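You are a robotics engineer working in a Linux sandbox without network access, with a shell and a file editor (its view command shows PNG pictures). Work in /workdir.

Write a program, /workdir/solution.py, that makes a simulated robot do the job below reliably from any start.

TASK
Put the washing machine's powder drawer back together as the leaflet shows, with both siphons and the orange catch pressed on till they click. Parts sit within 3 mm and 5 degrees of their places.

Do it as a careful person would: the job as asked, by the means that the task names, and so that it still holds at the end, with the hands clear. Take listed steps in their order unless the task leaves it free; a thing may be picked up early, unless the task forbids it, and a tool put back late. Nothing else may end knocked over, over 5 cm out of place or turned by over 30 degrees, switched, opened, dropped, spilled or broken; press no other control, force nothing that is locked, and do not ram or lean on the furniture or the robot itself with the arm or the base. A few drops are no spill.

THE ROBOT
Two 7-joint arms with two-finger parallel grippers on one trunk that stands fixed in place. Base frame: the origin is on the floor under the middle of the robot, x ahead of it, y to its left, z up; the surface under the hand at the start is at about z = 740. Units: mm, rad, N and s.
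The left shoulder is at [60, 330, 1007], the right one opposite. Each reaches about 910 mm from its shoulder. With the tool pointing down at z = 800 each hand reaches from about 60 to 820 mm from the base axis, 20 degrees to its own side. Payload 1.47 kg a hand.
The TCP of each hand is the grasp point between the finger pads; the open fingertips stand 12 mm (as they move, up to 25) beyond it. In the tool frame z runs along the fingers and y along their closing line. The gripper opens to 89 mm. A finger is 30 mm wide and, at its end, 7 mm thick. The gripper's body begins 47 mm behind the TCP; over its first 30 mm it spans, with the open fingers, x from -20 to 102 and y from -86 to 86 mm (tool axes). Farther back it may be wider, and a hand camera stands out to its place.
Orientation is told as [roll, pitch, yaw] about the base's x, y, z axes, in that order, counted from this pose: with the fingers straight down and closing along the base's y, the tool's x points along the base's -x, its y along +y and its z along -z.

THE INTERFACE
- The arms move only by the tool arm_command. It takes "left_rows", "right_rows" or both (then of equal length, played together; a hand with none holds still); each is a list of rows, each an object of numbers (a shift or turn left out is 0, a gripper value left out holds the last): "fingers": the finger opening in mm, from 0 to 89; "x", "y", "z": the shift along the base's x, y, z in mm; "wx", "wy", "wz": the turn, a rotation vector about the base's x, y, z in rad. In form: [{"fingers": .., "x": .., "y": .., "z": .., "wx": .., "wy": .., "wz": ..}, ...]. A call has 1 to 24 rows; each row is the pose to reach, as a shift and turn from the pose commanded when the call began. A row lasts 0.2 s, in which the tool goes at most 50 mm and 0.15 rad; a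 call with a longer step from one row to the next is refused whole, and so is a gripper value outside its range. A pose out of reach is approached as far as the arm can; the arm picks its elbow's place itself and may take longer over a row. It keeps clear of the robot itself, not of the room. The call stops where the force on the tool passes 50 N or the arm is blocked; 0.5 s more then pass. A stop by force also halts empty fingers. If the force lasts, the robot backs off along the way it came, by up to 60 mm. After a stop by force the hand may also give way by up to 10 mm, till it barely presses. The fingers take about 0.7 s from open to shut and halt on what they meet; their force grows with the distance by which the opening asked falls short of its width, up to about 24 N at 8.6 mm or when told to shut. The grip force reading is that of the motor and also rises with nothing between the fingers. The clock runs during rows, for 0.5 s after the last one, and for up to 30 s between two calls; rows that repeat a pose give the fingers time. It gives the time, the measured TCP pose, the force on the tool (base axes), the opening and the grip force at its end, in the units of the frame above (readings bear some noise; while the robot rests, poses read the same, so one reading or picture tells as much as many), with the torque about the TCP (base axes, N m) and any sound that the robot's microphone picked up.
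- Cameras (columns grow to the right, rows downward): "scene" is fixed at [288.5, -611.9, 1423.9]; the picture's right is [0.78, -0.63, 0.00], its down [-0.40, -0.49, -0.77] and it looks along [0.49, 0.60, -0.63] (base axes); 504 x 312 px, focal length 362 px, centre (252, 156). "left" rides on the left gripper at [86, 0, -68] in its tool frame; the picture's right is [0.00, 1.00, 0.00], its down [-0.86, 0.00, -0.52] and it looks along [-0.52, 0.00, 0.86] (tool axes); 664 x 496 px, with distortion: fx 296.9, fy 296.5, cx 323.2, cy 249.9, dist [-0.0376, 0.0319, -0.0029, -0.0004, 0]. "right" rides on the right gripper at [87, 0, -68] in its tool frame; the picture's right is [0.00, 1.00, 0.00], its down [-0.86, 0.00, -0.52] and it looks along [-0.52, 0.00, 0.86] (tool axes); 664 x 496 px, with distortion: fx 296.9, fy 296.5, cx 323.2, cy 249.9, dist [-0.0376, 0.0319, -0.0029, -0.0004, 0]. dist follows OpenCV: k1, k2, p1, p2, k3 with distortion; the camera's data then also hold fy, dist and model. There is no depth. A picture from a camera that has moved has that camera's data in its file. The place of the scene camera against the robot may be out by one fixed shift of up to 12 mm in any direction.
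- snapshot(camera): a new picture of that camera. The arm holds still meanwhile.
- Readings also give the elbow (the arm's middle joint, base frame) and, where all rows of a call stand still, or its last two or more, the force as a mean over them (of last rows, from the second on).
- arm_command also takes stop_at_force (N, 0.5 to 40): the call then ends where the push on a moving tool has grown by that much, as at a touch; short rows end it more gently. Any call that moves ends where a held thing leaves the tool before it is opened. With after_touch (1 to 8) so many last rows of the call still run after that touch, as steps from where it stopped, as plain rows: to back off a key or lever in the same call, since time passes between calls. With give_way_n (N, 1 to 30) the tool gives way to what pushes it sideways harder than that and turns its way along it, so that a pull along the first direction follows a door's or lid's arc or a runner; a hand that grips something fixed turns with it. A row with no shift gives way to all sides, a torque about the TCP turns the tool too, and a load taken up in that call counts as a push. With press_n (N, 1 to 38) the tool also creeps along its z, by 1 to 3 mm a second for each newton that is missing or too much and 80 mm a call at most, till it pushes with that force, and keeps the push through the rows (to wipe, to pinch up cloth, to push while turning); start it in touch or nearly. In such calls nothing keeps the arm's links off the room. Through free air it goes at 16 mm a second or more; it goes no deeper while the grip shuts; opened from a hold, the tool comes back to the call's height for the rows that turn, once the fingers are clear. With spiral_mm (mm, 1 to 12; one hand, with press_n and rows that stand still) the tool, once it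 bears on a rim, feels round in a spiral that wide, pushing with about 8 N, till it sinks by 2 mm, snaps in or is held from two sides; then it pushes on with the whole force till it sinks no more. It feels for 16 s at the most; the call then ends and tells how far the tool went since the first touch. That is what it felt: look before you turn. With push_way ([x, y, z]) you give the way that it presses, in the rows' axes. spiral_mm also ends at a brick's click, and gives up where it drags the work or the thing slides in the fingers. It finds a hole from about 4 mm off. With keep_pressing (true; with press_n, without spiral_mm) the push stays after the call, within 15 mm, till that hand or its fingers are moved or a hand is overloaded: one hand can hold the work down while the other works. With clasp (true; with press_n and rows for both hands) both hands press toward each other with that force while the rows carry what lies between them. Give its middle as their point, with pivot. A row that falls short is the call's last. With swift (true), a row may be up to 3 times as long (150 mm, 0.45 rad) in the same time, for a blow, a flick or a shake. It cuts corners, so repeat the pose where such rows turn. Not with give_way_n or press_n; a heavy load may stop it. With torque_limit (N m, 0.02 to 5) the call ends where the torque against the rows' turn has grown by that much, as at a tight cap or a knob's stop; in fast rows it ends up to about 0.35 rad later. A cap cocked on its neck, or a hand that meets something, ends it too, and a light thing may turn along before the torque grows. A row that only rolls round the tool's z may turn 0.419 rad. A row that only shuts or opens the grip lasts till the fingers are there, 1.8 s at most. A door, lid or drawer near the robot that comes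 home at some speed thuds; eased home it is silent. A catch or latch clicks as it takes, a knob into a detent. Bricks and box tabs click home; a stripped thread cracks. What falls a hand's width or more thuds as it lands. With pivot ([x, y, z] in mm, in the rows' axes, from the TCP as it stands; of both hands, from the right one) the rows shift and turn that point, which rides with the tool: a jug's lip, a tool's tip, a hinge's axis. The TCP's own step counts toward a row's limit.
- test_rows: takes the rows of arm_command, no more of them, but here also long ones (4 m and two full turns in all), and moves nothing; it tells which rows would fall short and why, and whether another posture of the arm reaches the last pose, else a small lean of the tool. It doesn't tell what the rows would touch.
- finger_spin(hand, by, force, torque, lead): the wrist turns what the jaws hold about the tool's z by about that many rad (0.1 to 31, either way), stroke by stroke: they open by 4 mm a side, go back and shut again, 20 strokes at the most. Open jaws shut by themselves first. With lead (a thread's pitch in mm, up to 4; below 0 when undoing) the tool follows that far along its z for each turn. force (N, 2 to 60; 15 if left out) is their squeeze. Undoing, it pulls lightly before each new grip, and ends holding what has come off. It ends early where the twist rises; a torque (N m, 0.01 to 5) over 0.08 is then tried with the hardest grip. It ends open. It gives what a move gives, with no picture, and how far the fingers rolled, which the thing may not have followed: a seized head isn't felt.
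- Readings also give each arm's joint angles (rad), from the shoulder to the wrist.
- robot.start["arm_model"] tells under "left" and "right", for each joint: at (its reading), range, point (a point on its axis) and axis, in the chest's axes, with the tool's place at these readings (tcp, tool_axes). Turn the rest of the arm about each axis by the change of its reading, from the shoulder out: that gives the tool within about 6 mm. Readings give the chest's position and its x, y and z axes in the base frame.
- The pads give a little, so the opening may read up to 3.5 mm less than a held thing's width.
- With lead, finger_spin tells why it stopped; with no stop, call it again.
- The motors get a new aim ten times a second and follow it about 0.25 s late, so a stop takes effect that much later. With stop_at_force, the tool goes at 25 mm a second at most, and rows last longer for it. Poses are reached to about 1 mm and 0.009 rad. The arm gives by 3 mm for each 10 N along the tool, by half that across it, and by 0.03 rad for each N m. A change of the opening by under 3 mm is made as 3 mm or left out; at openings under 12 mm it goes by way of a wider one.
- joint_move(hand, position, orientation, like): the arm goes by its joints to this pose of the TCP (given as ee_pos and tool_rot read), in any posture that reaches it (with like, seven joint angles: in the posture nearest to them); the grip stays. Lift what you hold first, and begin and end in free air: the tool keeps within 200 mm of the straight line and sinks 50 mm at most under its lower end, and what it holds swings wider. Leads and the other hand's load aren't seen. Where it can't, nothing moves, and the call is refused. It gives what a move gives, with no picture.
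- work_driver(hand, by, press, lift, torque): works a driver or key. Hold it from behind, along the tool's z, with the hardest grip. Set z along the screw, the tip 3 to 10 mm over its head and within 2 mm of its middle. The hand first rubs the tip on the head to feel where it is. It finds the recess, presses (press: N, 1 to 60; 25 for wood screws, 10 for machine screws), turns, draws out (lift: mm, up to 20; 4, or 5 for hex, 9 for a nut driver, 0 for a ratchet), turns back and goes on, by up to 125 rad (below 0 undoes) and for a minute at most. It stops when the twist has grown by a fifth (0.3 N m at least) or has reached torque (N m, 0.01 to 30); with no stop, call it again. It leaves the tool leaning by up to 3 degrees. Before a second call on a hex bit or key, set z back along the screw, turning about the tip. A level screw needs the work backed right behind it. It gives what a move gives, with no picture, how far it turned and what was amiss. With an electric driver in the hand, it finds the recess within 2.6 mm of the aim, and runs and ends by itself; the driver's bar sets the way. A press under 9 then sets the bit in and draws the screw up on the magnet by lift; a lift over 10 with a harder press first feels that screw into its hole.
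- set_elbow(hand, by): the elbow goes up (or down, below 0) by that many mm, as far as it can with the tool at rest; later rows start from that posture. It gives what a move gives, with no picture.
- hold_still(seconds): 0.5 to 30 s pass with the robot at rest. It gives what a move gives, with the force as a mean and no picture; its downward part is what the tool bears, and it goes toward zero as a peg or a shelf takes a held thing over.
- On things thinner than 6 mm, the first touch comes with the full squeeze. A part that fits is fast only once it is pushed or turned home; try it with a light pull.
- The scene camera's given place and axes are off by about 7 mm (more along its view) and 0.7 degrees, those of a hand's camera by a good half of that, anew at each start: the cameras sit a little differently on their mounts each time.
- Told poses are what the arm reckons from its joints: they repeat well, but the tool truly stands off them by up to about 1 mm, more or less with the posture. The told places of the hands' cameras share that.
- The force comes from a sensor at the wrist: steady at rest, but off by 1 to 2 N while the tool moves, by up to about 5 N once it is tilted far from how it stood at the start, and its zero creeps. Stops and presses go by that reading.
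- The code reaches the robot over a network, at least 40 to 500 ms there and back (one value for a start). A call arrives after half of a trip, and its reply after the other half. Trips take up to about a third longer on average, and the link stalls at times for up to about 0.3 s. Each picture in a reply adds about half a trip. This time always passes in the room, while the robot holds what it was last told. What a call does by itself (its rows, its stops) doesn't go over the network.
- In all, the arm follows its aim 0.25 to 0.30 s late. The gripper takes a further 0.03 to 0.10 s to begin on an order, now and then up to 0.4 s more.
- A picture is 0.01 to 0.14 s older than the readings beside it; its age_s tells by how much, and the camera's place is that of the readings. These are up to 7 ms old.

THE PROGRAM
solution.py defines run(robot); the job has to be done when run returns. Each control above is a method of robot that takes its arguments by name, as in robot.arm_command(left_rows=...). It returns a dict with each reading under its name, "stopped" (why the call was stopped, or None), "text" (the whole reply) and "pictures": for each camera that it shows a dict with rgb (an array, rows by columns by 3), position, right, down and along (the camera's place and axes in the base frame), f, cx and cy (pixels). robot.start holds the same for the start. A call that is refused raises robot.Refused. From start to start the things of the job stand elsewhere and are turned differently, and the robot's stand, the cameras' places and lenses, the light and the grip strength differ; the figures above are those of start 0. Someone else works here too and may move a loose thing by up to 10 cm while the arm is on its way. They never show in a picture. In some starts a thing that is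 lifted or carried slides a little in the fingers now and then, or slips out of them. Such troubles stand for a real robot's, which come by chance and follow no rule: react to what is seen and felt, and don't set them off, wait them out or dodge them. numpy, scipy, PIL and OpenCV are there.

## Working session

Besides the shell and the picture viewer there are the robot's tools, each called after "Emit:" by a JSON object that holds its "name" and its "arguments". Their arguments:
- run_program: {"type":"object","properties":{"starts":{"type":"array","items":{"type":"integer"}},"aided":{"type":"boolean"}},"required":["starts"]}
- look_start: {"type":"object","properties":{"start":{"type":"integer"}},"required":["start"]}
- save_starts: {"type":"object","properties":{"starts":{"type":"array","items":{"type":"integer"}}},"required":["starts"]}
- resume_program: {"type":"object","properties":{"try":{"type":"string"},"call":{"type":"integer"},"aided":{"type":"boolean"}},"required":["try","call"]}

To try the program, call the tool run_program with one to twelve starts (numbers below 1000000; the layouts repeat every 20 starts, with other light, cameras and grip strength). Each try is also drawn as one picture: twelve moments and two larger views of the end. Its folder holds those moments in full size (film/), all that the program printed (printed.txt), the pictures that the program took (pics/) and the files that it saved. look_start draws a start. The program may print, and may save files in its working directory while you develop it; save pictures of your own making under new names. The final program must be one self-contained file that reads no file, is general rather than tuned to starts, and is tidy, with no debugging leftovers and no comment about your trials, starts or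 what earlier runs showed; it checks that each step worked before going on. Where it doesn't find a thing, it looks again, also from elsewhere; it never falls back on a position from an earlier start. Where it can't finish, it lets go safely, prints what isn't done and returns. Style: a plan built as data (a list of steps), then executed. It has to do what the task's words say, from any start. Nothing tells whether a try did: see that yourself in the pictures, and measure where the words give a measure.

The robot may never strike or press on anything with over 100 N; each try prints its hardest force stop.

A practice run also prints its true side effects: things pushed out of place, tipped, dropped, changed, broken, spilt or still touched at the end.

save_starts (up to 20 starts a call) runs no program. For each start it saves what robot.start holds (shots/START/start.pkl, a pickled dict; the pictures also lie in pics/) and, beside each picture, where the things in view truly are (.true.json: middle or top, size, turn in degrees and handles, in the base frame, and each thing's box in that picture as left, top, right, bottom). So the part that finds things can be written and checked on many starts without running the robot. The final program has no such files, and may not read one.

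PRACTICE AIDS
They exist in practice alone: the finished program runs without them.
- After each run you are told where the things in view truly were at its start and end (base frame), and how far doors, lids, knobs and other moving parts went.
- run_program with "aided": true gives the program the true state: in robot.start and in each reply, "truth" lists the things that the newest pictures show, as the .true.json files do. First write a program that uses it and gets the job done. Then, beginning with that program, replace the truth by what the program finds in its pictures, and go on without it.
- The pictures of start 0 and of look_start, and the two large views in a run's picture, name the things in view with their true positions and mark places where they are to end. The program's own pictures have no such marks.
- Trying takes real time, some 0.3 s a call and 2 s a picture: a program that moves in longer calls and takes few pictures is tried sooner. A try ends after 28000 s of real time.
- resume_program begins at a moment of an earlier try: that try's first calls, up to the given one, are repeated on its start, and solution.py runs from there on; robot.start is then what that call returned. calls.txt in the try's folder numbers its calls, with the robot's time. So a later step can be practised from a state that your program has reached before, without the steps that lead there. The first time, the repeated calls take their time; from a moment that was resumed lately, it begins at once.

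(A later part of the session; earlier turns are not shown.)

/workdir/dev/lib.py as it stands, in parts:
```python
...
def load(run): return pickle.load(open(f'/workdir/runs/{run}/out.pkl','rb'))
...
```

```bash
cd /workdir && cat dev/job1.py; cat dev/lib.py; cat build.sh
```

```text
import pickle, time
LOG=[]
LF=open('log.txt','w')
def note(*a): print(*a,file=LF,flush=True)
def fmt(T): return f"{T[:3,3].round(2)} {np.degrees(turn_of(T)).round(2)}"
STANDING=(3,3,1.0,.003,.003,.05)
class Job:
    def __init__(s,robot):
        s.robot=robot; s.hands=[Hand(robot,'left'),Hand(robot,'right')]; s.parts=make_parts(); s.drawer=Thing('powder drawer',drawer_shape(),'grey'); s.things=[s.drawer]+s.parts; s.truth={}
    def other(s,h): return s.hands[h is s.hands[0]]
    def look(s,h,tag=''):
        v=h.look(); v.screens.append(s.other(h).screen())
        for t in s.robot.last.get('truth',[]): s.truth[t['name']]=t
        LOG.append(dict(tag=tag,hand=h.name,pic=s.robot.last['pictures'][h.name],tool=h.T.copy(),mount_error=h.mount_error.copy(),screens=list(v.screens),truth=s.robot.last.get('truth'),things={t.name:t.T for t in s.things},call=s.robot.n))
        return v
    def true_pose(s,t):
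        r=s.truth[t.name]; T=shift(*r['centre'][:2],r['foot_top_z'][0])@spin(np.radians(r['yaw']))
        return T@shift(-4.15) if t is s.drawer else T
    def screens(s,*but): return [(t.T,t.shape.lo,t.shape.hi) for t in s.things if t.T is not None and t not in but and not getattr(t,'fitted',0)]
    def clearance(s,T,opening,*but):
        lo,hi=hand_boxes(opening); lo,hi=np.vstack([lo,CAMERA_BOX[0]]),np.vstack([hi,CAMERA_BOX[1]])
        P=np.vstack([apply(t.T,t.shape.points[::4]) for t in s.things if t not in but and t.T is not None]); P=apply(inv(T),P); P=P[norm(P,axis=1)<220]
        return box_distance(lo,hi,P).min() if len(P) else 99
    def travel(s,h,target,z=890,**k):
        z=max(z,target[2,3]); 
        for T in(h.T,target):
            T=T.copy(); T[2,3]=max(z,T[2,3])
            while h.spare_reach(T)<8: T[:2,3]+=3*(h.shoulder-T[:3,3])[:2]/norm((h.shoulder-T[:3,3])[:2])
            if norm(T-h.T)>.5: h.go(T,**k)
        if norm(target-h.T)>.5: h.go(target,rest=1,**k)
    def park(s,h):
        T=shift(s.mid[0]-40,s.mid[1]+h.side*330,980)@spin(np.pi)@DOWN
        if norm(T-h.T)>5: s.travel(h,T)
    def view_pose(s,h,spot,dist,yaws,slant):
        c=[h.aimed(spot,d,y,sl) for d in(dist,dist+40,dist+80) for sl in(slant,slant*.6,slant+.3) for y in yaws]
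        return next(T for T in c if h.can_reach(T,20) and s.clearance(T,h.opening)>12)
    def survey(s):
        for h in s.hands:
            T=h.T.copy(); T[2,3]=1110; h.go(T)
        for h in s.hands:
            h.unfold(h.aimed((430,210*h.side,740),460,np.pi,.25)); s.look(h,'survey')
            h.go(h.aimed((610,210*h.side,740),460,np.pi,.25),rest=1); s.look(h,'survey')
        for t in s.things: t.T=s.true_pose(t)
        a=np.mean([p.T[:2,3] for p in s.parts[:2]],0); b=np.mean([p.T[:2,3] for p in s.parts[4:6]],0)
        s.mid=(a+b)/2+[-20,-20*np.sign(a[1]-b[1])]; s.flip=a[1]<b[1]
    def stage(s):
        D=s.drawer; goal=shift(620 if s.flip else min(s.mid[0]-110,520-.5*abs(s.mid[1])),s.mid[1],740)@spin(np.pi/2 if s.flip else -np.pi/2)
        best=None
        for h in s.hands:
            for x,y in((-68,0),(30,0),(90,0),(-85,63.5),(80,63.5),(-85,-63.5),(30,-63.5),(85,-63.5)):
                for a in HALF_TURNS:
                    G=shift(x,y,35+25)@spin(a)@DOWN; A,B=D.T@G,goal@G
                    if h.can_reach(A@shift(z=-40),15) and h.can_reach(B,15) and abs(h.unwrapped_yaw(B)-h.unwrapped_yaw(A))<3.3:
                        c=np.hypot(x,y)+max(0,80-h.spare_reach(A))*3+20*max(abs(h.wrist_roll(A)),abs(h.wrist_roll(B)))
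                        if best is None or c<best[0]: best=(c,h,G)
        _,h,G=best; s.park(s.other(h))
        s.travel(h,D.T@G@shift(z=-50),fingers=26); v=s.look(h,'stage')
        old=D.T; D.T=s.true_pose(D)
        if norm(old-D.T)>3: note('MOVED drawer',fmt(old),fmt(D.T)); return s.stage()
        T,q=fit(D.shape,D.T,[v],(8,8,5,.008,.008,.05)); note('stage',h.name,q,fmt(inv(D.T)@T))
        h.go(D.T@G@shift(z=-25)); h.go(D.T@G,step=4,stop_at_force=8); h.grip(0); note('wall',h.opening)
        h.go(goal@G,step=12,turn_step=.08,rest=1); h.grip(26); h.go(h.T@shift(z=-50)); D.T=goal
    def calibrate(s,h):
        s.park(s.other(h)); D=s.drawer; views=[]
        for dy,sl in((-1.7,.45),(0,.15),(1.7,.45),(2.5,.8),(-2.5,.15)):
            spot=apply(D.T,(0,0,30)); yaw=h.bearing(D.T@DOWN)+np.pi+dy
            try: T=s.view_pose(h,spot,215,(yaw,yaw-.2*np.sign(dy)),sl)
            except StopIteration: note('no view',dy); continue
            s.travel(h,T,fingers=89); views.append(s.look(h,'calib'))
        D.T=s.true_pose(D); T,q=calibrate(h,D.shape,D.T,views); note('calib',h.name,round(q,2),fmt(h.mount_error),'drawer',fmt(inv(D.T)@T)); D.T=T
    def choose(s,h,p):
        best=None; D=s.drawer.T
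        for a in p.grip_turns:
            for tilt in(0,.17,-.17,.3,-.3):
                G=shift(*p.grip_at)@spin(a+np.pi/2)@spin(tilt,1)@shift(z=tip_depth(p.grip_width)+13*abs(np.sin(tilt)))@DOWN; A=p.T@G
                if not h.can_reach(shift(z=25)@A): continue
                cl=s.clearance(A,p.grip_width+16,p)
                if cl<3: continue
                for b in p.alike:
                    B=D@shift(*p.place)@spin(b)@G
                    if not h.can_reach(shift(z=60)@B): continue
                    off=abs(np.cos(a+b+np.pi/2))
                    c=abs(tilt)*100+max(0,40-h.spare_reach(A))*2+max(0,15-cl)*4+off*30+8*abs(h.wrist_roll(A))+8*abs(h.wrist_roll(B))
                    if best is None or c<best[0]: best=(c,G,b,tilt)
        return best
    def said(s,h,tag):
        r=h.reading; note('   ',tag,'z',round(h.read('ee_pos')[2],1),h.read('ft_force'),h.opening,[x[:150] for x in r['text'].split('\n') if not x.startswith(('left_','right_','chest','t:','left joints','right joints'))])
    def pick(s,p):
        h=max(s.hands,key=lambda h:h.side*(p.T[1,3]-s.mid[1])); s.park(s.other(h))
        _,G,b,tilt=s.choose(h,p); spot=apply(p.T,p.shape.middle); y=yaw_of(p.T@G@DOWN)
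        s.travel(h,s.view_pose(h,spot,175+40*(p.name=='drawer front'),(y+.9*h.side,y-.9*h.side,y),.6),fingers=89); v1=s.look(h,'see '+p.name)
        old=p.T; p.T=s.true_pose(p)
        if norm(old-p.T)>3: note('MOVED',p.name,fmt(old),fmt(p.T)); _,G,b,tilt=s.choose(h,p)
        T,q=fit(p.shape,p.T,[v1],STANDING,screens=s.screens(p)); note(p.name,'seen',round(q,2),fmt(inv(p.T)@T),'tilt',tilt,'call',s.robot.n,'t',h.reading['t'])
        top=p.shape.hi[:,2].max()-p.grip_at[2]+12
        s.travel(h,shift(z=top)@T@G,z=860,fingers=p.grip_width+16); v2=s.look(h,'above '+p.name)
        old=p.T; p.T=s.true_pose(p)
        if norm(old-p.T)>3: note('MOVED LATE',p.name,fmt(old),fmt(p.T)); h.go(shift(z=30)@h.T); return s.pick(p)
        T,q=fit(p.shape,T,[v1,v2],STANDING,search=False,screens=s.screens(p)); note('    above',round(q,2),fmt(inv(p.T)@T)); p.T=T
        h.go(T@G,step=4,stop_at_force=8,rest=1); h.grip(0); s.said(h,'grip'); v=s.look(h,'gripped '+p.name)
        H=inv(h.T)@p.T; s.in_hand(h,p,H,[v],'gripped')
        st=h.move(shift(z=20)@h.T,step=3,stop_at_force=12)
        if st: s.said(h,'LIFT STOP')
        return h,H,b
    def in_hand(s,h,p,H,views,tag):
        F=h.T@shift(z=16); T,q=fit(p.shape,h.T@H,views,(2,.7,2,.02,.07,.02),frame=F,screens=s.screens(p)+s.screens(*s.parts)[:0]); H2=inv(h.T)@T
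        note('   ',tag,round(q,2),fmt(shift(z=-16)@H2@inv(H)@shift(z=16))); return H2
    def relative(s,p,tag):
        r=s.truth.get(p.name); d=s.true_pose(s.drawer); note('    truth',tag,apply(inv(d),r['centre']).round(1),r['foot_top_z'],round(r['yaw']-np.degrees(yaw_of(d))),r['tilt'])
    def place(s,p,h,H,b):
        o=s.other(h); D=s.drawer; up=lambda z: D.T@shift(p.place[0],p.place[1],z)@spin(b)
        hover=p.entry+14 if p.entry>41 else 60
        s.travel(h,up(hover)@inv(H),z=816-(h.T@H)[2,3]+h.T[2,3],step=16)
        v=s.look(h,'hover '+p.name); p.T=h.T@H
        if norm((s.true_pose(D)-D.T)[:3,3])>6: note('MOVED drawer in carry',p.name,fmt(D.T),fmt(s.true_pose(D))); D.T=s.true_pose(D); return s.place(p,h,H,b)
        T,q=fit(D.shape,D.T,[v],(2,2,.7,.003,.003,.01),screens=s.screens(D)); note('    drawer own',round(q,2),fmt(inv(D.T)@T)); D.T=T
        s.in_hand(h,p,H,[v],'own')
        s.travel(o,o.aimed(apply(p.T,p.shape.middle),285,-o.side*(np.pi/2-.35),1.05),z=900,fingers=89); w=s.look(o,'watch '+p.name)
        T,q=fit(D.shape,D.T,[w],(1.5,1.5,1,.005,.005,.008),screens=s.screens(D)); note('    drawer other',round(q,2),fmt(inv(D.T)@T)); w.camera=D.T@inv(T)@w.camera
        s.in_hand(h,p,H,[w],'other'); H=s.in_hand(h,p,H,[v,w],'both'); s.relative(p,'hover')
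        h.go(up(p.entry+4)@inv(H),step=6,rest=1); v=s.look(h,'entry '+p.name); p.T=h.T@H
        T,q=fit(D.shape,D.T,[v],(1,1,.7,.003,.003,.01),search=False,screens=s.screens(D)); note('    drawer entry',round(q,2),fmt(inv(D.T)@T),'off',fmt(inv(up(p.entry+4))@p.T)); D.T=T
        s.in_hand(h,p,H,[v],'entry')
        depth=lambda: round((inv(D.T)@h.read_pose()@H)[2,3]-p.place[2],1)
        h.go(up(p.entry+3)@inv(H))
        for z,step,f in((max(p.entry-8,p.place[2]+4),1.5,5),(p.place[2]+3.5,4,8),(p.place[2]-3,1,5)):
            st=h.move(up(z)@inv(H),step=step,stop_at_force=f); s.said(h,f'down to {z} at {depth()}')
            if st: break
        if p.clicks:
            h.move(h.T,rest=9,press_n=28,push_way=[0,0,-1]); s.said(h,f'press at {depth()}')
            h.move(shift(z=6)@h.T) if 0 else None
        h.grip(p.grip_width+14); s.said(h,'open'); h.T=h.read_pose(); h.go(shift(z=45)@h.T,step=10,rest=1); v=s.look(h,'done '+p.name); p.T=up(p.place[2])
        T,q=fit(D.shape,D.T,[v],(2,2,.7,.003,.003,.02),screens=s.screens(D)); note('    drawer after',round(q,2),fmt(inv(D.T)@T)); D.T=T; p.T=up(p.place[2])
        T,q=fit(p.shape,p.T,[v],(1,1,3,.02,.02,.03),screens=s.screens(p)); note('    result',round(q,2),fmt(inv(p.T)@T)); s.relative(p,'done'); p.fitted=True; D.shape=D.shape.plus(p.shape,p.place)
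class Spy:
    def __init__(s,r): s.r=r; s.start=r.start; s.Refused=r.Refused; s.n=0; s.last=r.start
    def __getattr__(s,k):
        def f(**kw):
            s.n+=1; s.last=getattr(s.r,k)(**kw)
            for x in s.last['text'].split('\n'):
                if any(w in x for w in('sound','thud','click','left the','slip')): note('   !!',s.n,x[:200])
            return s.last
        return f
def run(robot):
    np.set_printoptions(suppress=True)
    j=Job(Spy(robot))
    try:
        j.survey(); j.stage()
        for h in j.hands: j.calibrate(h)
        for p in j.parts:
            for k in range(3):
                try:
                    j.place(p,*j.pick(p)); break
                except (Trouble,StopIteration,TypeError) as e:
                    note('TROUBLE',p.name,j.robot.last.get('t'),repr(e)[:150],[h.T[:3,3].round() for h in j.hands],'call',j.robot.n)
                    for h in j.hands:
                        h.grip(min(89,h.opening+14)); T=h.T.copy(); T[2,3]=max(T[2,3],900); h.move(T); j.park(h)
                    for h in j.hands:
                        h.move(h.aimed((520,j.mid[1]+150*h.side,740),400,np.pi,.25),fingers=89,rest=1); j.look(h,'again'); j.park(h)
                    note('   NOW',j.truth[p.name],'in drawer frame',apply(inv(j.drawer.T),j.truth[p.name]['centre']).round()); p.T=j.true_pose(p)
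                    if j.truth[p.name]['tilt']>8: break
        for h in j.hands: j.park(h)
    except Exception as e:
        import traceback; note(traceback.format_exc()); print('CRASH',repr(e)[:100])
    finally:
        pickle.dump(LOG,open('out.pkl','wb'))
import pickle,sys,numpy as np,cv2,types
src=''.join(open(f'/workdir/src/{f}').read() for f in('10_geometry.py','20_vision.py','30_hand.py','40_parts.py'))
exec(src)
np.set_printoptions(suppress=True,precision=2,linewidth=160)
def fmt(T): return f"{T[:3,3].round(2)} {np.degrees(turn_of(T)).round(2)}"
def load(run): return pickle.load(open(f'/workdir/runs/{run}/out.pkl','rb'))
def view_of(l,mount=None):
    v=View(l['pic'],types.SimpleNamespace(mount_error=l['mount_error'] if mount is None else mount,name=l['hand'])); v.screens=list(l['screens']); v.tool=l['tool']; return v
def truth_of(l,name):
    r=next((t for t in l['truth'] if t['name']==name),None)
    if r is None: return None
    T=shift(*r['centre'][:2],r['foot_top_z'][0])@spin(np.radians(r['yaw']))
    return T@shift(-4.15) if name=='powder drawer' else T
def overlay(v,items,scale=2,crop=None,gain=1):
    im=cv2.resize(np.clip(v.rgb*float(gain),0,255).astype(np.uint8),None,fx=scale,fy=scale,interpolation=cv2.INTER_CUBIC); allp=[]
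    for shape,T,col,screens in items:
        M=inv(v.camera)@T; i=shape.visible(inv(M)[:3,3]); i=i[v.shows(apply(T,shape.lifted[i]),screens)]
        uv=(v.pixels(apply(M,shape.points[i]))+.5)*scale-.5; allp.append(uv)
        for p in uv: cv2.circle(im,(int(p[0]*16),int(p[1]*16)),12,col,-1,cv2.LINE_AA,4)
    if crop=='auto':
        P=np.vstack(allp); a=np.maximum(P.min(0)-20,0).astype(int); b=(P.max(0)+20).astype(int); im=im[a[1]:b[1],a[0]:b[0]]
    elif crop: im=im[crop[1]*scale:crop[3]*scale,crop[0]*scale:crop[2]*scale]
    return im
def sheet(ims,path,cols=2):
    h=max(i.shape[0] for i in ims); w=max(i.shape[1] for i in ims); W=np.zeros((h*((len(ims)+cols-1)//cols),w*cols,3),np.uint8)
    for k,i in enumerate(ims): W[k//cols*h:k//cols*h+i.shape[0],k%cols*w:k%cols*w+i.shape[1]]=i
    cv2.imwrite(path,W[...,::-1])
def zoom(v,c,r,n=300,items=(),gamma=.7):
    C=apply(inv(v.camera),[c]); u=v.pixels(C)[0]; s=r*297/C[0,2]; k=n/(2*s)
    im=cv2.warpAffine(v.rgb,np.array([[k,0,n/2-k*u[0]],[0,k,n/2-k*u[1]]]),(n,n),flags=cv2.INTER_CUBIC); im=(255*(im/255.)**gamma).astype(np.uint8)
    for shape,T,col in items:
        M=inv(v.camera)@T; i=shape.visible(inv(M)[:3,3]); i=i[v.shows(apply(T,shape.lifted[i]))]
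        for p in (v.pixels(apply(M,shape.points[i]))-u)*k+n/2: cv2.circle(im,(int(p[0]*16),int(p[1]*16)),10,col,-1,cv2.LINE_AA,4)
    return im
#!/bin/bash
cd /workdir; cat src/10_geometry.py src/20_vision.py src/30_hand.py src/40_parts.py $1 > solution.py
```

View /workdir/start0/pics/000_scene.png

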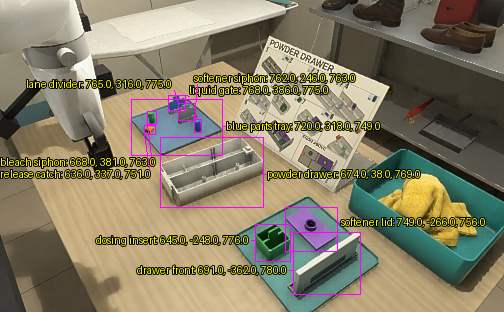

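```bash
cd /workdir && cat dev/exp2.py | head -80; python3 - <<'E'
import json,glob
for t in json.load(open('shots/4/pics/000_scene.true.json')) if glob.glob('shots/4/pics/000_scene.true.json') else []:
    print(t)
E
ls shots/4 shots/4/pics
```

```text
import pickle, time
LOG=[]
LF=open('log.txt','w')
def note(*a): print(*a,file=LF,flush=True)
def fmt(T): return f"{T[:3,3].round(2)} {np.degrees(turn_of(T)).round(2)}"
STANDING=(3,3,1.0,.003,.003,.05)
class Job:
    def __init__(s,robot):
        s.robot=robot; s.hands=[Hand(robot,'left'),Hand(robot,'right')]; s.parts=make_parts(); s.drawer=Thing('powder drawer',drawer_shape(),'grey'); s.things=[s.drawer]+s.parts; s.truth={}
    def other(s,h): return s.hands[h is s.hands[0]]
    def look(s,h,tag=''):
        v=h.look(); v.screens.append(s.other(h).screen())
        for t in s.robot.last.get('truth',[]): s.truth[t['name']]=t
        LOG.append(dict(tag=tag,hand=h.name,pic=s.robot.last['pictures'][h.name],tool=h.T.copy(),mount_error=h.mount_error.copy(),screens=list(v.screens),truth=s.robot.last.get('truth'),things={t.name:t.T for t in s.things},call=s.robot.n))
        return v
    def true_pose(s,t):
        r=s.truth[t.name]; T=shift(*r['centre'][:2],r['foot_top_z'][0])@spin(np.radians(r['yaw']))
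        return T@shift(-4.15) if t is s.drawer else T
    def screens(s,*but): return [(t.T,t.shape.lo,t.shape.hi) for t in s.things if t.T is not None and t not in but and not getattr(t,'fitted',0)]
    def clearance(s,T,opening,*but):
        lo,hi=hand_boxes(opening); lo,hi=np.vstack([lo,CAMERA_BOX[0]]),np.vstack([hi,CAMERA_BOX[1]])
        P=np.vstack([apply(t.T,t.shape.points[::4]) for t in s.things if t not in but and t.T is not None]); P=apply(inv(T),P); P=P[norm(P,axis=1)<220]
        return box_distance(lo,hi,P).min() if len(P) else 99
    def travel(s,h,target,z=890,**k):
        z=max(z,target[2,3]); 
        for T in(h.T,target):
            T=T.copy(); T[2,3]=max(z,T[2,3])
            while h.spare_reach(T)<8: T[:2,3]+=3*(h.shoulder-T[:3,3])[:2]/norm((h.shoulder-T[:3,3])[:2])
            if norm(T-h.T)>.5: h.go(T,**k)
        if norm(target-h.T)>.5: h.go(target,rest=1,**k)
    def park(s,h):
        T=shift(s.mid[0]-40,s.mid[1]+h.side*330,980)@spin(np.pi)@DOWN
        if norm(T-h.T)>5: s.travel(h,T)
    def view_pose(s,h,spot,dist,yaws,slant):
        c=[h.aimed(spot,d,y,sl) for d in(dist,dist+40,dist+80) for sl in(slant,slant*.6,slant+.3) for y in yaws]
        return next(T for T in c if h.can_reach(T,20) and s.clearance(T,h.opening)>12)
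    def survey(s):
        for h in s.hands:
            T=h.T.copy(); T[2,3]=1110; h.go(T)
        for h in s.hands:
            h.unfold(h.aimed((430,210*h.side,740),460,np.pi,.25)); s.look(h,'survey')
            h.go(h.aimed((610,210*h.side,740),460,np.pi,.25),rest=1); s.look(h,'survey')
        for t in s.things: t.T=s.true_pose(t)
        a=np.mean([p.T[:2,3] for p in s.parts[:2]],0); b=np.mean([p.T[:2,3] for p in s.parts[4:6]],0)
        s.mid=(a+b)/2+[-20,-20*np.sign(a[1]-b[1])]; s.flip=a[1]<b[1]
    def stage(s):
        D=s.drawer; goal=shift(620 if s.flip else min(s.mid[0]-110,520-.5*abs(s.mid[1])),s.mid[1],740)@spin(np.pi/2 if s.flip else -np.pi/2)
        best=None
        for h in s.hands:
            for x,y in((-68,0),(30,0),(90,0),(-85,63.5),(80,63.5),(-85,-63.5),(30,-63.5),(85,-63.5)):
                for a in HALF_TURNS:
                    G=shift(x,y,35+25)@spin(a)@DOWN; A,B=D.T@G,goal@G
                    if h.can_reach(A@shift(z=-40),15) and h.can_reach(B,15) and abs(h.unwrapped_yaw(B)-h.unwrapped_yaw(A))<3.3:
                        c=np.hypot(x,y)+max(0,80-h.spare_reach(A))*3+20*max(abs(h.wrist_roll(A)),abs(h.wrist_roll(B)))
                        if best is None or c<best[0]: best=(c,h,G)
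        _,h,G=best; s.park(s.other(h))
        s.travel(h,D.T@G@shift(z=-50),fingers=26); v=s.look(h,'stage')
        old=D.T; D.T=s.true_pose(D)
        if norm(old-D.T)>3: note('MOVED drawer',fmt(old),fmt(D.T)); return s.stage()
        T,q=fit(D.shape,D.T,[v],(8,8,5,.008,.008,.05)); note('stage',h.name,q,fmt(inv(D.T)@T))
        h.go(D.T@G@shift(z=-25)); h.go(D.T@G,step=4,stop_at_force=8); h.grip(0); note('wall',h.opening)
        h.go(goal@G,step=12,turn_step=.08,rest=1); h.grip(26); h.go(h.T@shift(z=-50)); D.T=goal
    def calibrate(s,h):
        s.park(s.other(h)); D=s.drawer; views=[]
        for dy,sl in((-1.7,.45),(0,.15),(1.7,.45),(2.5,.8),(-2.5,.15)):
            spot=apply(D.T,(0,0,30)); yaw=h.bearing(D.T@DOWN)+np.pi+dy
            try: T=s.view_pose(h,spot,215,(yaw,yaw-.2*np.sign(dy)),sl)
            except StopIteration: note('no view',dy); continue
            s.travel(h,T,fingers=89); views.append(s.look(h,'calib'))
        D.T=s.true_pose(D); T,q=calibrate(h,D.shape,D.T,views); note('calib',h.name,round(q,2),fmt(h.mount_error),'drawer',fmt(inv(D.T)@T)); D.T=T
    def choose(s,h,p):
        best=None; D=s.drawer.T
        for a in p.grip_turns:
            for tilt in(0,.17,-.17,.3,-.3):
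                G=shift(*p.grip_at)@spin(a+np.pi/2)@spin(tilt,1)@shift(z=tip_depth(p.grip_width)+13*abs(np.sin(tilt)))@DOWN; A=p.T@G
                if not h.can_reach(shift(z=25)@A): continue
                cl=s.clearance(A,p.grip_width+16,p)
                if cl<3: continue
                for b in p.alike:
                    B=D@shift(*p.place)@spin(b)@G
time_s
things
shots/4:
pics
start.pkl

shots/4/pics:
000_left.json
000_left.png
000_left.true.json
000_right.json
000_right.png
000_right.true.json
000_scene.json
000_scene.png
000_scene.true.json
```

```bash
cd /workdir && python3 - <<'E'
import json,pickle,numpy as np
d=json.load(open('shots/4/pics/000_scene.true.json'))
for t in d['things']: print(t)
L=pickle.load(open('runs/011_start21/out.pkl','rb'))
print([l['tag'] for l in L])
print([t['name'] for t in L[1]['truth']])
for t in L[1]['truth']: print(t)
E
cat runs/013_start27/log.txt | tail -20; tail -c 2500 runs/013_start27/printed.txt
```

```text
{'name': 'powder drawer', 'centre': [509.0, -16.0, 769.0], 'size': [258.0, 130.0, 58.0], 'yaw': -40.0, 'tilt': 0, 'foot_top_z': [740.0, 798.0], 'box': [160, 153, 269, 203]}
{'name': 'liquid gate', 'centre': [660.0, 340.0, 775.0], 'size': [4.0, 59.0, 62.0], 'yaw': -90.0, 'tilt': 0, 'foot_top_z': [744.0, 806.0], 'box': [191, 98, 207, 115]}
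{'name': 'lane divider', 'centre': [660.0, 270.0, 775.0], 'size': [4.0, 59.0, 62.0], 'yaw': -90.0, 'tilt': 0, 'foot_top_z': [744.0, 806.0], 'box': [202, 105, 218, 123]}
{'name': 'dosing insert', 'centre': [540.0, -295.0, 776.0], 'size': [55.0, 59.0, 64.0], 'yaw': -90.0, 'tilt': 0, 'foot_top_z': [744.0, 808.0], 'box': [283, 218, 321, 258]}
{'name': 'softener lid', 'centre': [645.0, -305.0, 756.0], 'size': [110.0, 63.0, 24.0], 'yaw': -90.0, 'tilt': 0, 'foot_top_z': [744.0, 768.0], 'box': [312, 204, 368, 246]}
{'name': 'drawer front', 'centre': [595.0, -405.0, 780.0], 'size': [20.0, 170.0, 72.0], 'yaw': -90.0, 'tilt': 0, 'foot_top_z': [744.0, 816.0], 'box': [329, 222, 396, 289]}
{'name': 'softener siphon', 'centre': [660.0, 200.0, 763.0], 'size': [21.0, 21.0, 38.0], 'yaw': -90.0, 'tilt': 0, 'foot_top_z': [744.0, 782.0], 'box': [218, 120, 225, 134]}
{'name': 'bleach siphon', 'centre': [560.0, 330.0, 763.0], 'size': [21.0, 21.0, 38.0], 'yaw': -90.0, 'tilt': 0, 'foot_top_z': [744.0, 782.0], 'box': [170, 113, 178, 127]}
{'name': 'release catch', 'centre': [560.0, 230.0, 751.0], 'size': [20.0, 24.0, 14.0], 'yaw': -90.0, 'tilt': 0, 'foot_top_z': [744.0, 758.0], 'box': [184, 132, 195, 140]}
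{'name': 'blue parts tray', 'centre': [615.0, 270.0, 749.0], 'size': [240.0, 220.0, 18.0], 'yaw': -90.0, 'tilt': 0, 'foot_top_z': [740.0, 758.0], 'box': [152, 104, 247, 154]}
['survey', 'survey', 'survey', 'survey', 'stage', 'calib', 'calib', 'calib', 'calib', 'calib', 'calib', 'calib', 'calib', 'calib', 'calib', 'see lane divider', 'above lane divider', 'gripped lane divider', 'hover lane divider', 'watch lane divider', 'entry lane divider', 'done lane divider', 'see liquid gate', 'above liquid gate', 'gripped liquid gate', 'again', 'again', 'see softener siphon', 'above softener siphon', 'gripped softener siphon', 'hover softener siphon', 'watch softener siphon', 'entry softener siphon', 'done softener siphon', 'see bleach siphon', 'above bleach siphon', 'gripped bleach siphon', 'again', 'again', 'see bleach siphon', 'above bleach siphon', 'gripped bleach siphon', 'hover bleach siphon', 'watch bleach siphon', 'entry bleach siphon', 'done bleach siphon', 'see dosing insert', 'above dosing insert', 'gripped dosing insert', 'hover dosing insert', 'watch dosing insert', 'entry dosing insert', 'done dosing insert', 'see softener lid', 'above softener lid', 'gripped softener lid', 'hover softener lid', 'watch softener lid', 'entry softener lid', 'done softener lid', 'see release catch', 'above release catch', 'gripped release catch', 'hover release catch', 'watch release catch', 'entry release catch', 'done release catch', 'see drawer front', 'above drawer front', 'gripped drawer front', 'hover drawer front', 'watch drawer front', 'entry drawer front', 'done drawer front']
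['powder drawer', 'liquid gate', 'lane divider', 'dosing insert', 'softener lid', 'drawer front', 'softener siphon', 'bleach siphon', 'release catch', 'blue parts tray']
{'name': 'powder drawer', 'centre': [580.0, -81.0, 769.0], 'size': [258.0, 130.0, 58.0], 'yaw': 17.0, 'tilt': 0, 'foot_top_z': [740.0, 798.0]}
{'name': 'liquid gate', 'centre': [654.0, 336.0, 775.0], 'size': [4.0, 59.0, 62.0], 'yaw': -84.0, 'tilt': 0, 'foot_top_z': [744.0, 806.0]}
{'name': 'lane divider', 'centre': [661.0, 267.0, 775.0], 'size': [4.0, 59.0, 62.0], 'yaw': -84.0, 'tilt': 0, 'foot_top_z': [744.0, 806.0]}
{'name': 'dosing insert', 'centre': [540.0, -345.0, 776.0], 'size': [55.0, 59.0, 64.0], 'yaw': -90.0, 'tilt': 0, 'foot_top_z': [744.0, 808.0]}
{'name': 'softener lid', 'centre': [645.0, -355.0, 756.0], 'size': [110.0, 63.0, 24.0], 'yaw': -90.0, 'tilt': 0, 'foot_top_z': [744.0, 768.0]}
{'name': 'drawer front', 'centre': [595.0, -455.0, 780.0], 'size': [20.0, 170.0, 72.0], 'yaw': -90.0, 'tilt': 0, 'foot_top_z': [744.0, 816.0]}
{'name': 'softener siphon', 'centre': [668.0, 197.0, 763.0], 'size': [21.0, 21.0, 38.0], 'yaw': -84.0, 'tilt': 0, 'foot_top_z': [744.0, 782.0]}
{'name': 'bleach siphon', 'centre': [556.0, 316.0, 763.0], 'size': [21.0, 21.0, 38.0], 'yaw': -84.0, 'tilt': 0, 'foot_top_z': [744.0, 782.0]}
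{'name': 'release catch', 'centre': [538.0, 244.0, 751.0], 'size': [20.0, 24.0, 14.0], 'yaw': -155.0, 'tilt': 0, 'foot_top_z': [744.0, 758.0]}
{'name': 'blue parts tray', 'centre': [617.0, 262.0, 749.0], 'size': [240.0, 220.0, 18.0], 'yaw': -84.0, 'tilt': 0, 'foot_top_z': [740.0, 758.0]}
right_ft_force: [-1.5, 0.1, 7.4]
right_mean force: [-0.21, -0.22, 5.24]
right_ft_torque: [0.17, 0.21, 0.01]
right_width: 11.5
right_gripper_force: 23.1
right_joint angles: [0.23, 0.187, 0.173, 2.29, -0.086, 0.649, 0.525]
right_elbow: [160.0, -297.1, 1284.8]
right joints allow a turn about the tool's z of: [2.618, -4.189]
the right tool went since the first touch: [1.1, 0.2, -0.2]
chest position: [-0.1, 0.2, 1007.0]
chest axes: [[1.0, 0.0, 0.0002], [0.0, 1.0, 0.0], [-0.0002, 0.0, 1.0]]
EXP drawer moved [-0.2 -0.4]
    after spiral 0.81 [0.41 0.23 0.8 ] [ 0.55 -0.15 -0.17]
    down to 37 at 36.0 z 858.5 [0.0, 0.0, -1.4] 11.5 []
    down to 4.5 at 3.7 z 826.2 [-0.1, 0.0, -1.3] 11.5 []
    down to -2 at -2.7 z 819.8 [0.0, 0.0, -1.0] 11.5 []
    open z 819.9 [0.1, -0.1, -0.5] 26.0 []
    drawer after 0.4 [-0.43 -0.71 -0.76] [-0.17  0.22 -0.2 ]
    result 0.75 [ 0.19  1.09 -2.76] [-0.48  0.73  0.52]
    truth done [152.5   0.3  36. ] [740.0, 812.0] 0 0
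```

```bash
cd /workdir && cat dev/pfit.py; sed -n 80,200p dev/exp2.py
```

```text
exec(open('/workdir/dev/lib.py').read())
import glob,os
def pfit(build,th,groups,its=(2,1.5,1.2,1,.8,.8),sig=1.5):
    names=list(th); x=np.array([th[n] for n in names],float); x0=x.copy(); Ts=[g[0] for g in groups]; strain=[np.zeros(6) for g in groups]
    for reach in its:
        S=build(**dict(zip(names,x))); dP=[]
        for k in range(len(x)):
            y=x.copy(); y[k]+=1e-4; S2=build(**dict(zip(names,y))); assert S2.points.shape==S.points.shape,names[k]; dP.append((S2.points-S.points)/1e-4)
        dP=np.array(dP); H=np.eye(len(x))/sig**2; b=-(x-x0)/sig**2; keep=[]; sc=[]
        for gi,(_,views,slack,screens) in enumerate(groups):
            T=Ts[gi]; A=[];B=[];O=[];W=[]
            for v in views:
                uv,n,gain,C=outline(v,S,T,screens)
                if len(uv)<10: continue
                M=inv(v.camera)@T; P=apply(inv(M),C); 
                from scipy.spatial import cKDTree
                idx=cKDTree(S.points).query(P)[1]; g=gain@M[:3,:3]
                e=Edges(S,T,[v],T,6,screens); merit=np.minimum(e.sharpness,25)*np.exp(-.5*(e.offsets/reach)**2); nn=np.arange(e.count),merit.argmax(1)
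                o,w=e.offsets[nn],e.weights[nn]*(merit[nn]>.3)
                A.append(e.by_shape);B.append(np.einsum('kij,ij->ik',dP[:,idx],g));O.append(o);W.append(w/(1+(o/(.45*reach))**2)); sc.append(np.mean(np.sqrt(w)*np.exp(-.5*(o/.6)**2)))
            if not A: keep.append(None); continue
            A,B,O,W=np.vstack(A),np.vstack(B),np.concatenate(O),np.concatenate(W); sp=np.diag(np.array(slack,float)**-2)
            Haa=inv(A.T@(A*W[:,None])+sp); Hab=A.T@(B*W[:,None]); ba=A.T@(W*O)-sp@strain[gi]
            H+=B.T@(B*W[:,None])-Hab.T@Haa@Hab; b+=B.T@(W*O)-Hab.T@Haa@ba; keep.append((Haa,Hab,ba))
        dx=np.linalg.solve(H,b); x+=dx
        for gi,k in enumerate(keep):
            if k: st=k[0]@(k[2]-k[1]@dx); Ts[gi]=moved(Ts[gi],Ts[gi],st); strain[gi]+=st
    print(round(np.mean(sc),3),len(groups),' '.join(f'{n}={v:.2f}({e:.2f})' for n,v,e in zip(names,x,np.sqrt(np.diag(inv(H))))),'mean strain',np.mean(strain,0))
    return dict(zip(names,x))
RUNS={r:load(r) for r in('012_start25','011_start20','011_start25','011_start27','011_start28','011_start29','011_start30')}
def groups_for(name,S,held=True):
    G=[]
    for r,L in RUNS.items():
        for k,l in enumerate(L):
            if l['tag']=='see '+name and k+1<len(L) and L[k+1]['tag']=='above '+name and next(t for t in l['truth'] if t['name']==name)['foot_top_z'][0]==744:
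                vs=[view_of(l),view_of(L[k+1])]; sl=(2,2,.5,.002,.002,.02); T,q=fit(S,truth_of(l,name),vs,sl); G.append((T,vs,sl,()))
        ls=[l for l in L if l['tag']=='inspect '+name]
        for k in range(0,len(ls)*held,4):
            vs=[view_of(l) for l in ls[k:k+4]]; sl=(2,2,2,.02,.02,.02); T,q=fit(S,ls[k]['things'][name],vs,sl); G.append((T,vs,sl,()))
    return G
                    B=D@shift(*p.place)@spin(b)@G
                    if not h.can_reach(shift(z=60)@B): continue
                    off=abs(np.cos(a+b+np.pi/2))
                    c=abs(tilt)*100+max(0,40-h.spare_reach(A))*2+max(0,15-cl)*4+off*30+8*abs(h.wrist_roll(A))+8*abs(h.wrist_roll(B))
                    if best is None or c<best[0]: best=(c,G,b,tilt)
        return best
    def said(s,h,tag):
        r=h.reading; note('   ',tag,'z',round(h.read('ee_pos')[2],1),h.read('ft_force'),h.opening,[x[:150] for x in r['text'].split('\n') if not x.startswith(('left_','right_','chest','t:','left joints','right joints'))])
    def pick(s,p):
        h=max(s.hands,key=lambda h:h.side*(p.T[1,3]-s.mid[1])); s.park(s.other(h))
        _,G,b,tilt=s.choose(h,p); spot=apply(p.T,p.shape.middle); y=yaw_of(p.T@G@DOWN)
        s.travel(h,s.view_pose(h,spot,175+40*(p.name=='drawer front'),(y+.9*h.side,y-.9*h.side,y),.6),fingers=89); v1=s.look(h,'see '+p.name)
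        old=p.T; p.T=s.true_pose(p)
        if norm(old-p.T)>3: note('MOVED',p.name,fmt(old),fmt(p.T)); _,G,b,tilt=s.choose(h,p)
        T,q=fit(p.shape,p.T,[v1],STANDING,screens=s.screens(p)); note(p.name,'seen',round(q,2),fmt(inv(p.T)@T),'tilt',tilt,'call',s.robot.n,'t',h.reading['t'])
        top=p.shape.hi[:,2].max()-p.grip_at[2]+12
        s.travel(h,shift(z=top)@T@G,z=860,fingers=p.grip_width+16); v2=s.look(h,'above '+p.name)
        old=p.T; p.T=s.true_pose(p)
        if norm(old-p.T)>3: note('MOVED LATE',p.name,fmt(old),fmt(p.T)); h.go(shift(z=30)@h.T); return s.pick(p)
        T,q=fit(p.shape,T,[v1,v2],STANDING,search=False,screens=s.screens(p)); note('    above',round(q,2),fmt(inv(p.T)@T)); p.T=T
        h.go(T@G,step=4,stop_at_force=8,rest=1); h.grip(0); s.said(h,'grip'); v=s.look(h,'gripped '+p.name)
        H=inv(h.T)@p.T; s.in_hand(h,p,H,[v],'gripped')
        st=h.move(shift(z=20)@h.T,step=3,stop_at_force=12)
        if st: s.said(h,'LIFT STOP')
        return h,H,b
    def in_hand(s,h,p,H,views,tag):
        F=h.T@shift(z=16); T,q=fit(p.shape,h.T@H,views,(2,.7,2,.02,.07,.02),frame=F,screens=s.screens(p)+s.screens(*s.parts)[:0]); H2=inv(h.T)@T
        note('   ',tag,round(q,2),fmt(shift(z=-16)@H2@inv(H)@shift(z=16))); return H2
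    def relative(s,p,tag):
        r=s.truth.get(p.name); d=s.true_pose(s.drawer); note('    truth',tag,apply(inv(d),r['centre']).round(1),r['foot_top_z'],round(r['yaw']-np.degrees(yaw_of(d))),r['tilt'])
    def place(s,p,h,H,b):
        o=s.other(h); D=s.drawer; up=lambda z: D.T@shift(p.place[0],p.place[1],z)@spin(b)
        hover=p.entry+14 if p.entry>41 else 60
        s.travel(h,up(hover)@inv(H),z=816-(h.T@H)[2,3]+h.T[2,3],step=16)
        v=s.look(h,'hover '+p.name); p.T=h.T@H
        if norm((s.true_pose(D)-D.T)[:3,3])>6: note('MOVED drawer in carry',p.name,fmt(D.T),fmt(s.true_pose(D))); D.T=s.true_pose(D); return s.place(p,h,H,b)
        T,q=fit(D.shape,D.T,[v],(2,2,.7,.003,.003,.01),screens=s.screens(D)); note('    drawer own',round(q,2),fmt(inv(D.T)@T)); D.T=T
        s.in_hand(h,p,H,[v],'own')
        s.travel(o,o.aimed(apply(p.T,p.shape.middle),285,-o.side*(np.pi/2-.35),1.05),z=900,fingers=89); w=s.look(o,'watch '+p.name)
        T,q=fit(D.shape,D.T,[w],(1.5,1.5,1,.005,.005,.008),screens=s.screens(D)); note('    drawer other',round(q,2),fmt(inv(D.T)@T)); w.camera=D.T@inv(T)@w.camera
        s.in_hand(h,p,H,[w],'other'); H=s.in_hand(h,p,H,[v,w],'both'); s.relative(p,'hover')
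        h.go(up(54)@inv(H),step=6,rest=1); v=s.look(h,'entry '+p.name); p.T=h.T@H
        T,q=fit(D.shape,D.T,[v],(1,1,.7,.003,.003,.01),search=False,screens=s.screens(D)); note('    drawer entry',round(q,2),fmt(inv(D.T)@T),'off',fmt(inv(up(p.entry+4))@p.T)); D.T=T
        s.in_hand(h,p,H,[v],'entry')
        depth=lambda: round((inv(D.T)@h.read_pose()@H)[2,3]-p.place[2],1)
        E={'dosing insert':50,'softener lid':50,'drawer front':50}[p.name]
        def again():
            nonlocal H
            h.go(up(E+5)@inv(H),rest=1); v=s.look(h,'exp'); p.T=h.T@H
            T,q=fit(D.shape,D.T,[v],(1,1,.3,.002,.002,.01),search=False,screens=s.screens(D)); m=inv(D.T)@T; D.T=T; return m[:2,3].round(1)
        def at(dx,dy,z): return D.T@shift(p.place[0]+dx,p.place[1]+dy,z)@spin(b)@inv(H)
        for ax in(0,1):
            for d in(0,.5,-.5,1,-1,1.5,-1.5,2.2,-2.2,3,-3):
                if p.name=='softener lid' and(ax==0 or abs(d)<1): continue
                dx,dy=(d,0) if ax==0 else(0,d)
                h.go(at(dx,dy,E+3),rest=1); st=h.move(at(dx,dy,E-6),step=1.5,stop_at_force=4); z=depth()+p.place[2]
                h.go(shift(z=E+4-z)@h.T,step=4); note('EXP',p.name,dx,dy,'STOP' if st else 'in',round(z,1),'drawer moved',again())
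        for dx,dy in((2,0),(0,-2),(-1.5,1.5)):
            h.go(at(dx,dy,E+3),rest=1); st=h.move(at(dx,dy,E-3),step=1.5,stop_at_force=3); t=h.reading['t']
            h.move(h.T,rest=3,press_n=10,spiral_mm=4,push_way=[0,0,-1]); s.said(h,f'EXP spiral {dx} {dy} at {depth()} took {h.reading["t"]-t}'); note(h.reading['text'][-600:])
            h.go(shift(z=E+4-depth()-p.place[2])@h.T,step=4); note('EXP drawer moved',again()); s.in_hand(h,p,H,[s.look(h)],'after spiral')
        h.go(up(E+3)@inv(H))
        for z,step,f in((max(p.entry-8,p.place[2]+4),1.5,5),(p.place[2]+3.5,4,8),(p.place[2]-3,1,5)):
            st=h.move(up(z)@inv(H),step=step,stop_at_force=f); s.said(h,f'down to {z} at {depth()}')
            if st: break
        if p.clicks:
            h.move(h.T,rest=9,press_n=28,push_way=[0,0,-1]); s.said(h,f'press at {depth()}')
            h.move(shift(z=6)@h.T) if 0 else None
        h.grip(p.grip_width+14); s.said(h,'open'); h.T=h.read_pose(); h.go(shift(z=45)@h.T,step=10,rest=1); v=s.look(h,'done '+p.name); p.T=up(p.place[2])
        T,q=fit(D.shape,D.T,[v],(2,2,.7,.003,.003,.02),screens=s.screens(D)); note('    drawer after',round(q,2),fmt(inv(D.T)@T)); D.T=T; p.T=up(p.place[2])
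        T,q=fit(p.shape,p.T,[v],(1,1,3,.02,.02,.03),screens=s.screens(p)); note('    result',round(q,2),fmt(inv(p.T)@T)); s.relative(p,'done'); p.fitted=True; D.shape=D.shape.plus(p.shape,p.place)
class Spy:
    def __init__(s,r): s.r=r; s.start=r.start; s.Refused=r.Refused; s.n=0; s.last=r.start
    def __getattr__(s,k):
        def f(**kw):
            s.n+=1; s.last=getattr(s.r,k)(**kw)
            for x in s.last['text'].split('\n'):
                if any(w in x for w in('sound','thud','click','left the','slip')): note('   !!',s.n,x[:200])
            return s.last
        return f
def run(robot):
    np.set_printoptions(suppress=True)
    j=Job(Spy(robot))
    try:
        j.survey(); j.stage()
        for h in j.hands: j.calibrate(h)
        for p in j.parts[4:6]+j.parts[7:]:
            for k in range(3):
                try:
                    j.place(p,*j.pick(p)); break
                except (Trouble,StopIteration,TypeError) as e:
                    note('TROUBLE',p.name,j.robot.last.get('t'),repr(e)[:150],[h.T[:3,3].round() for h in j.hands],'call',j.robot.n)
                    for h in j.hands:
                        h.grip(min(89,h.opening+14)); T=h.T.copy(); T[2,3]=max(T[2,3],900); h.move(T); j.park(h)
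                    for h in j.hands:
                        h.move(h.aimed((520,j.mid[1]+150*h.side,740),400,np.pi,.25),fingers=89,rest=1); j.look(h,'again'); j.park(h)
                    note('   NOW',j.truth[p.name],'in drawer frame',apply(inv(j.drawer.T),j.truth[p.name]['centre']).round()); p.T=j.true_pose(p)
                    if j.truth[p.name]['tilt']>8: break
        for h in j.hands: j.park(h)
    except Exception as e:
        import traceback; note(traceback.format_exc()); print('CRASH',repr(e)[:100])
    finally:
        pickle.dump(LOG,open('out.pkl','wb'))
```

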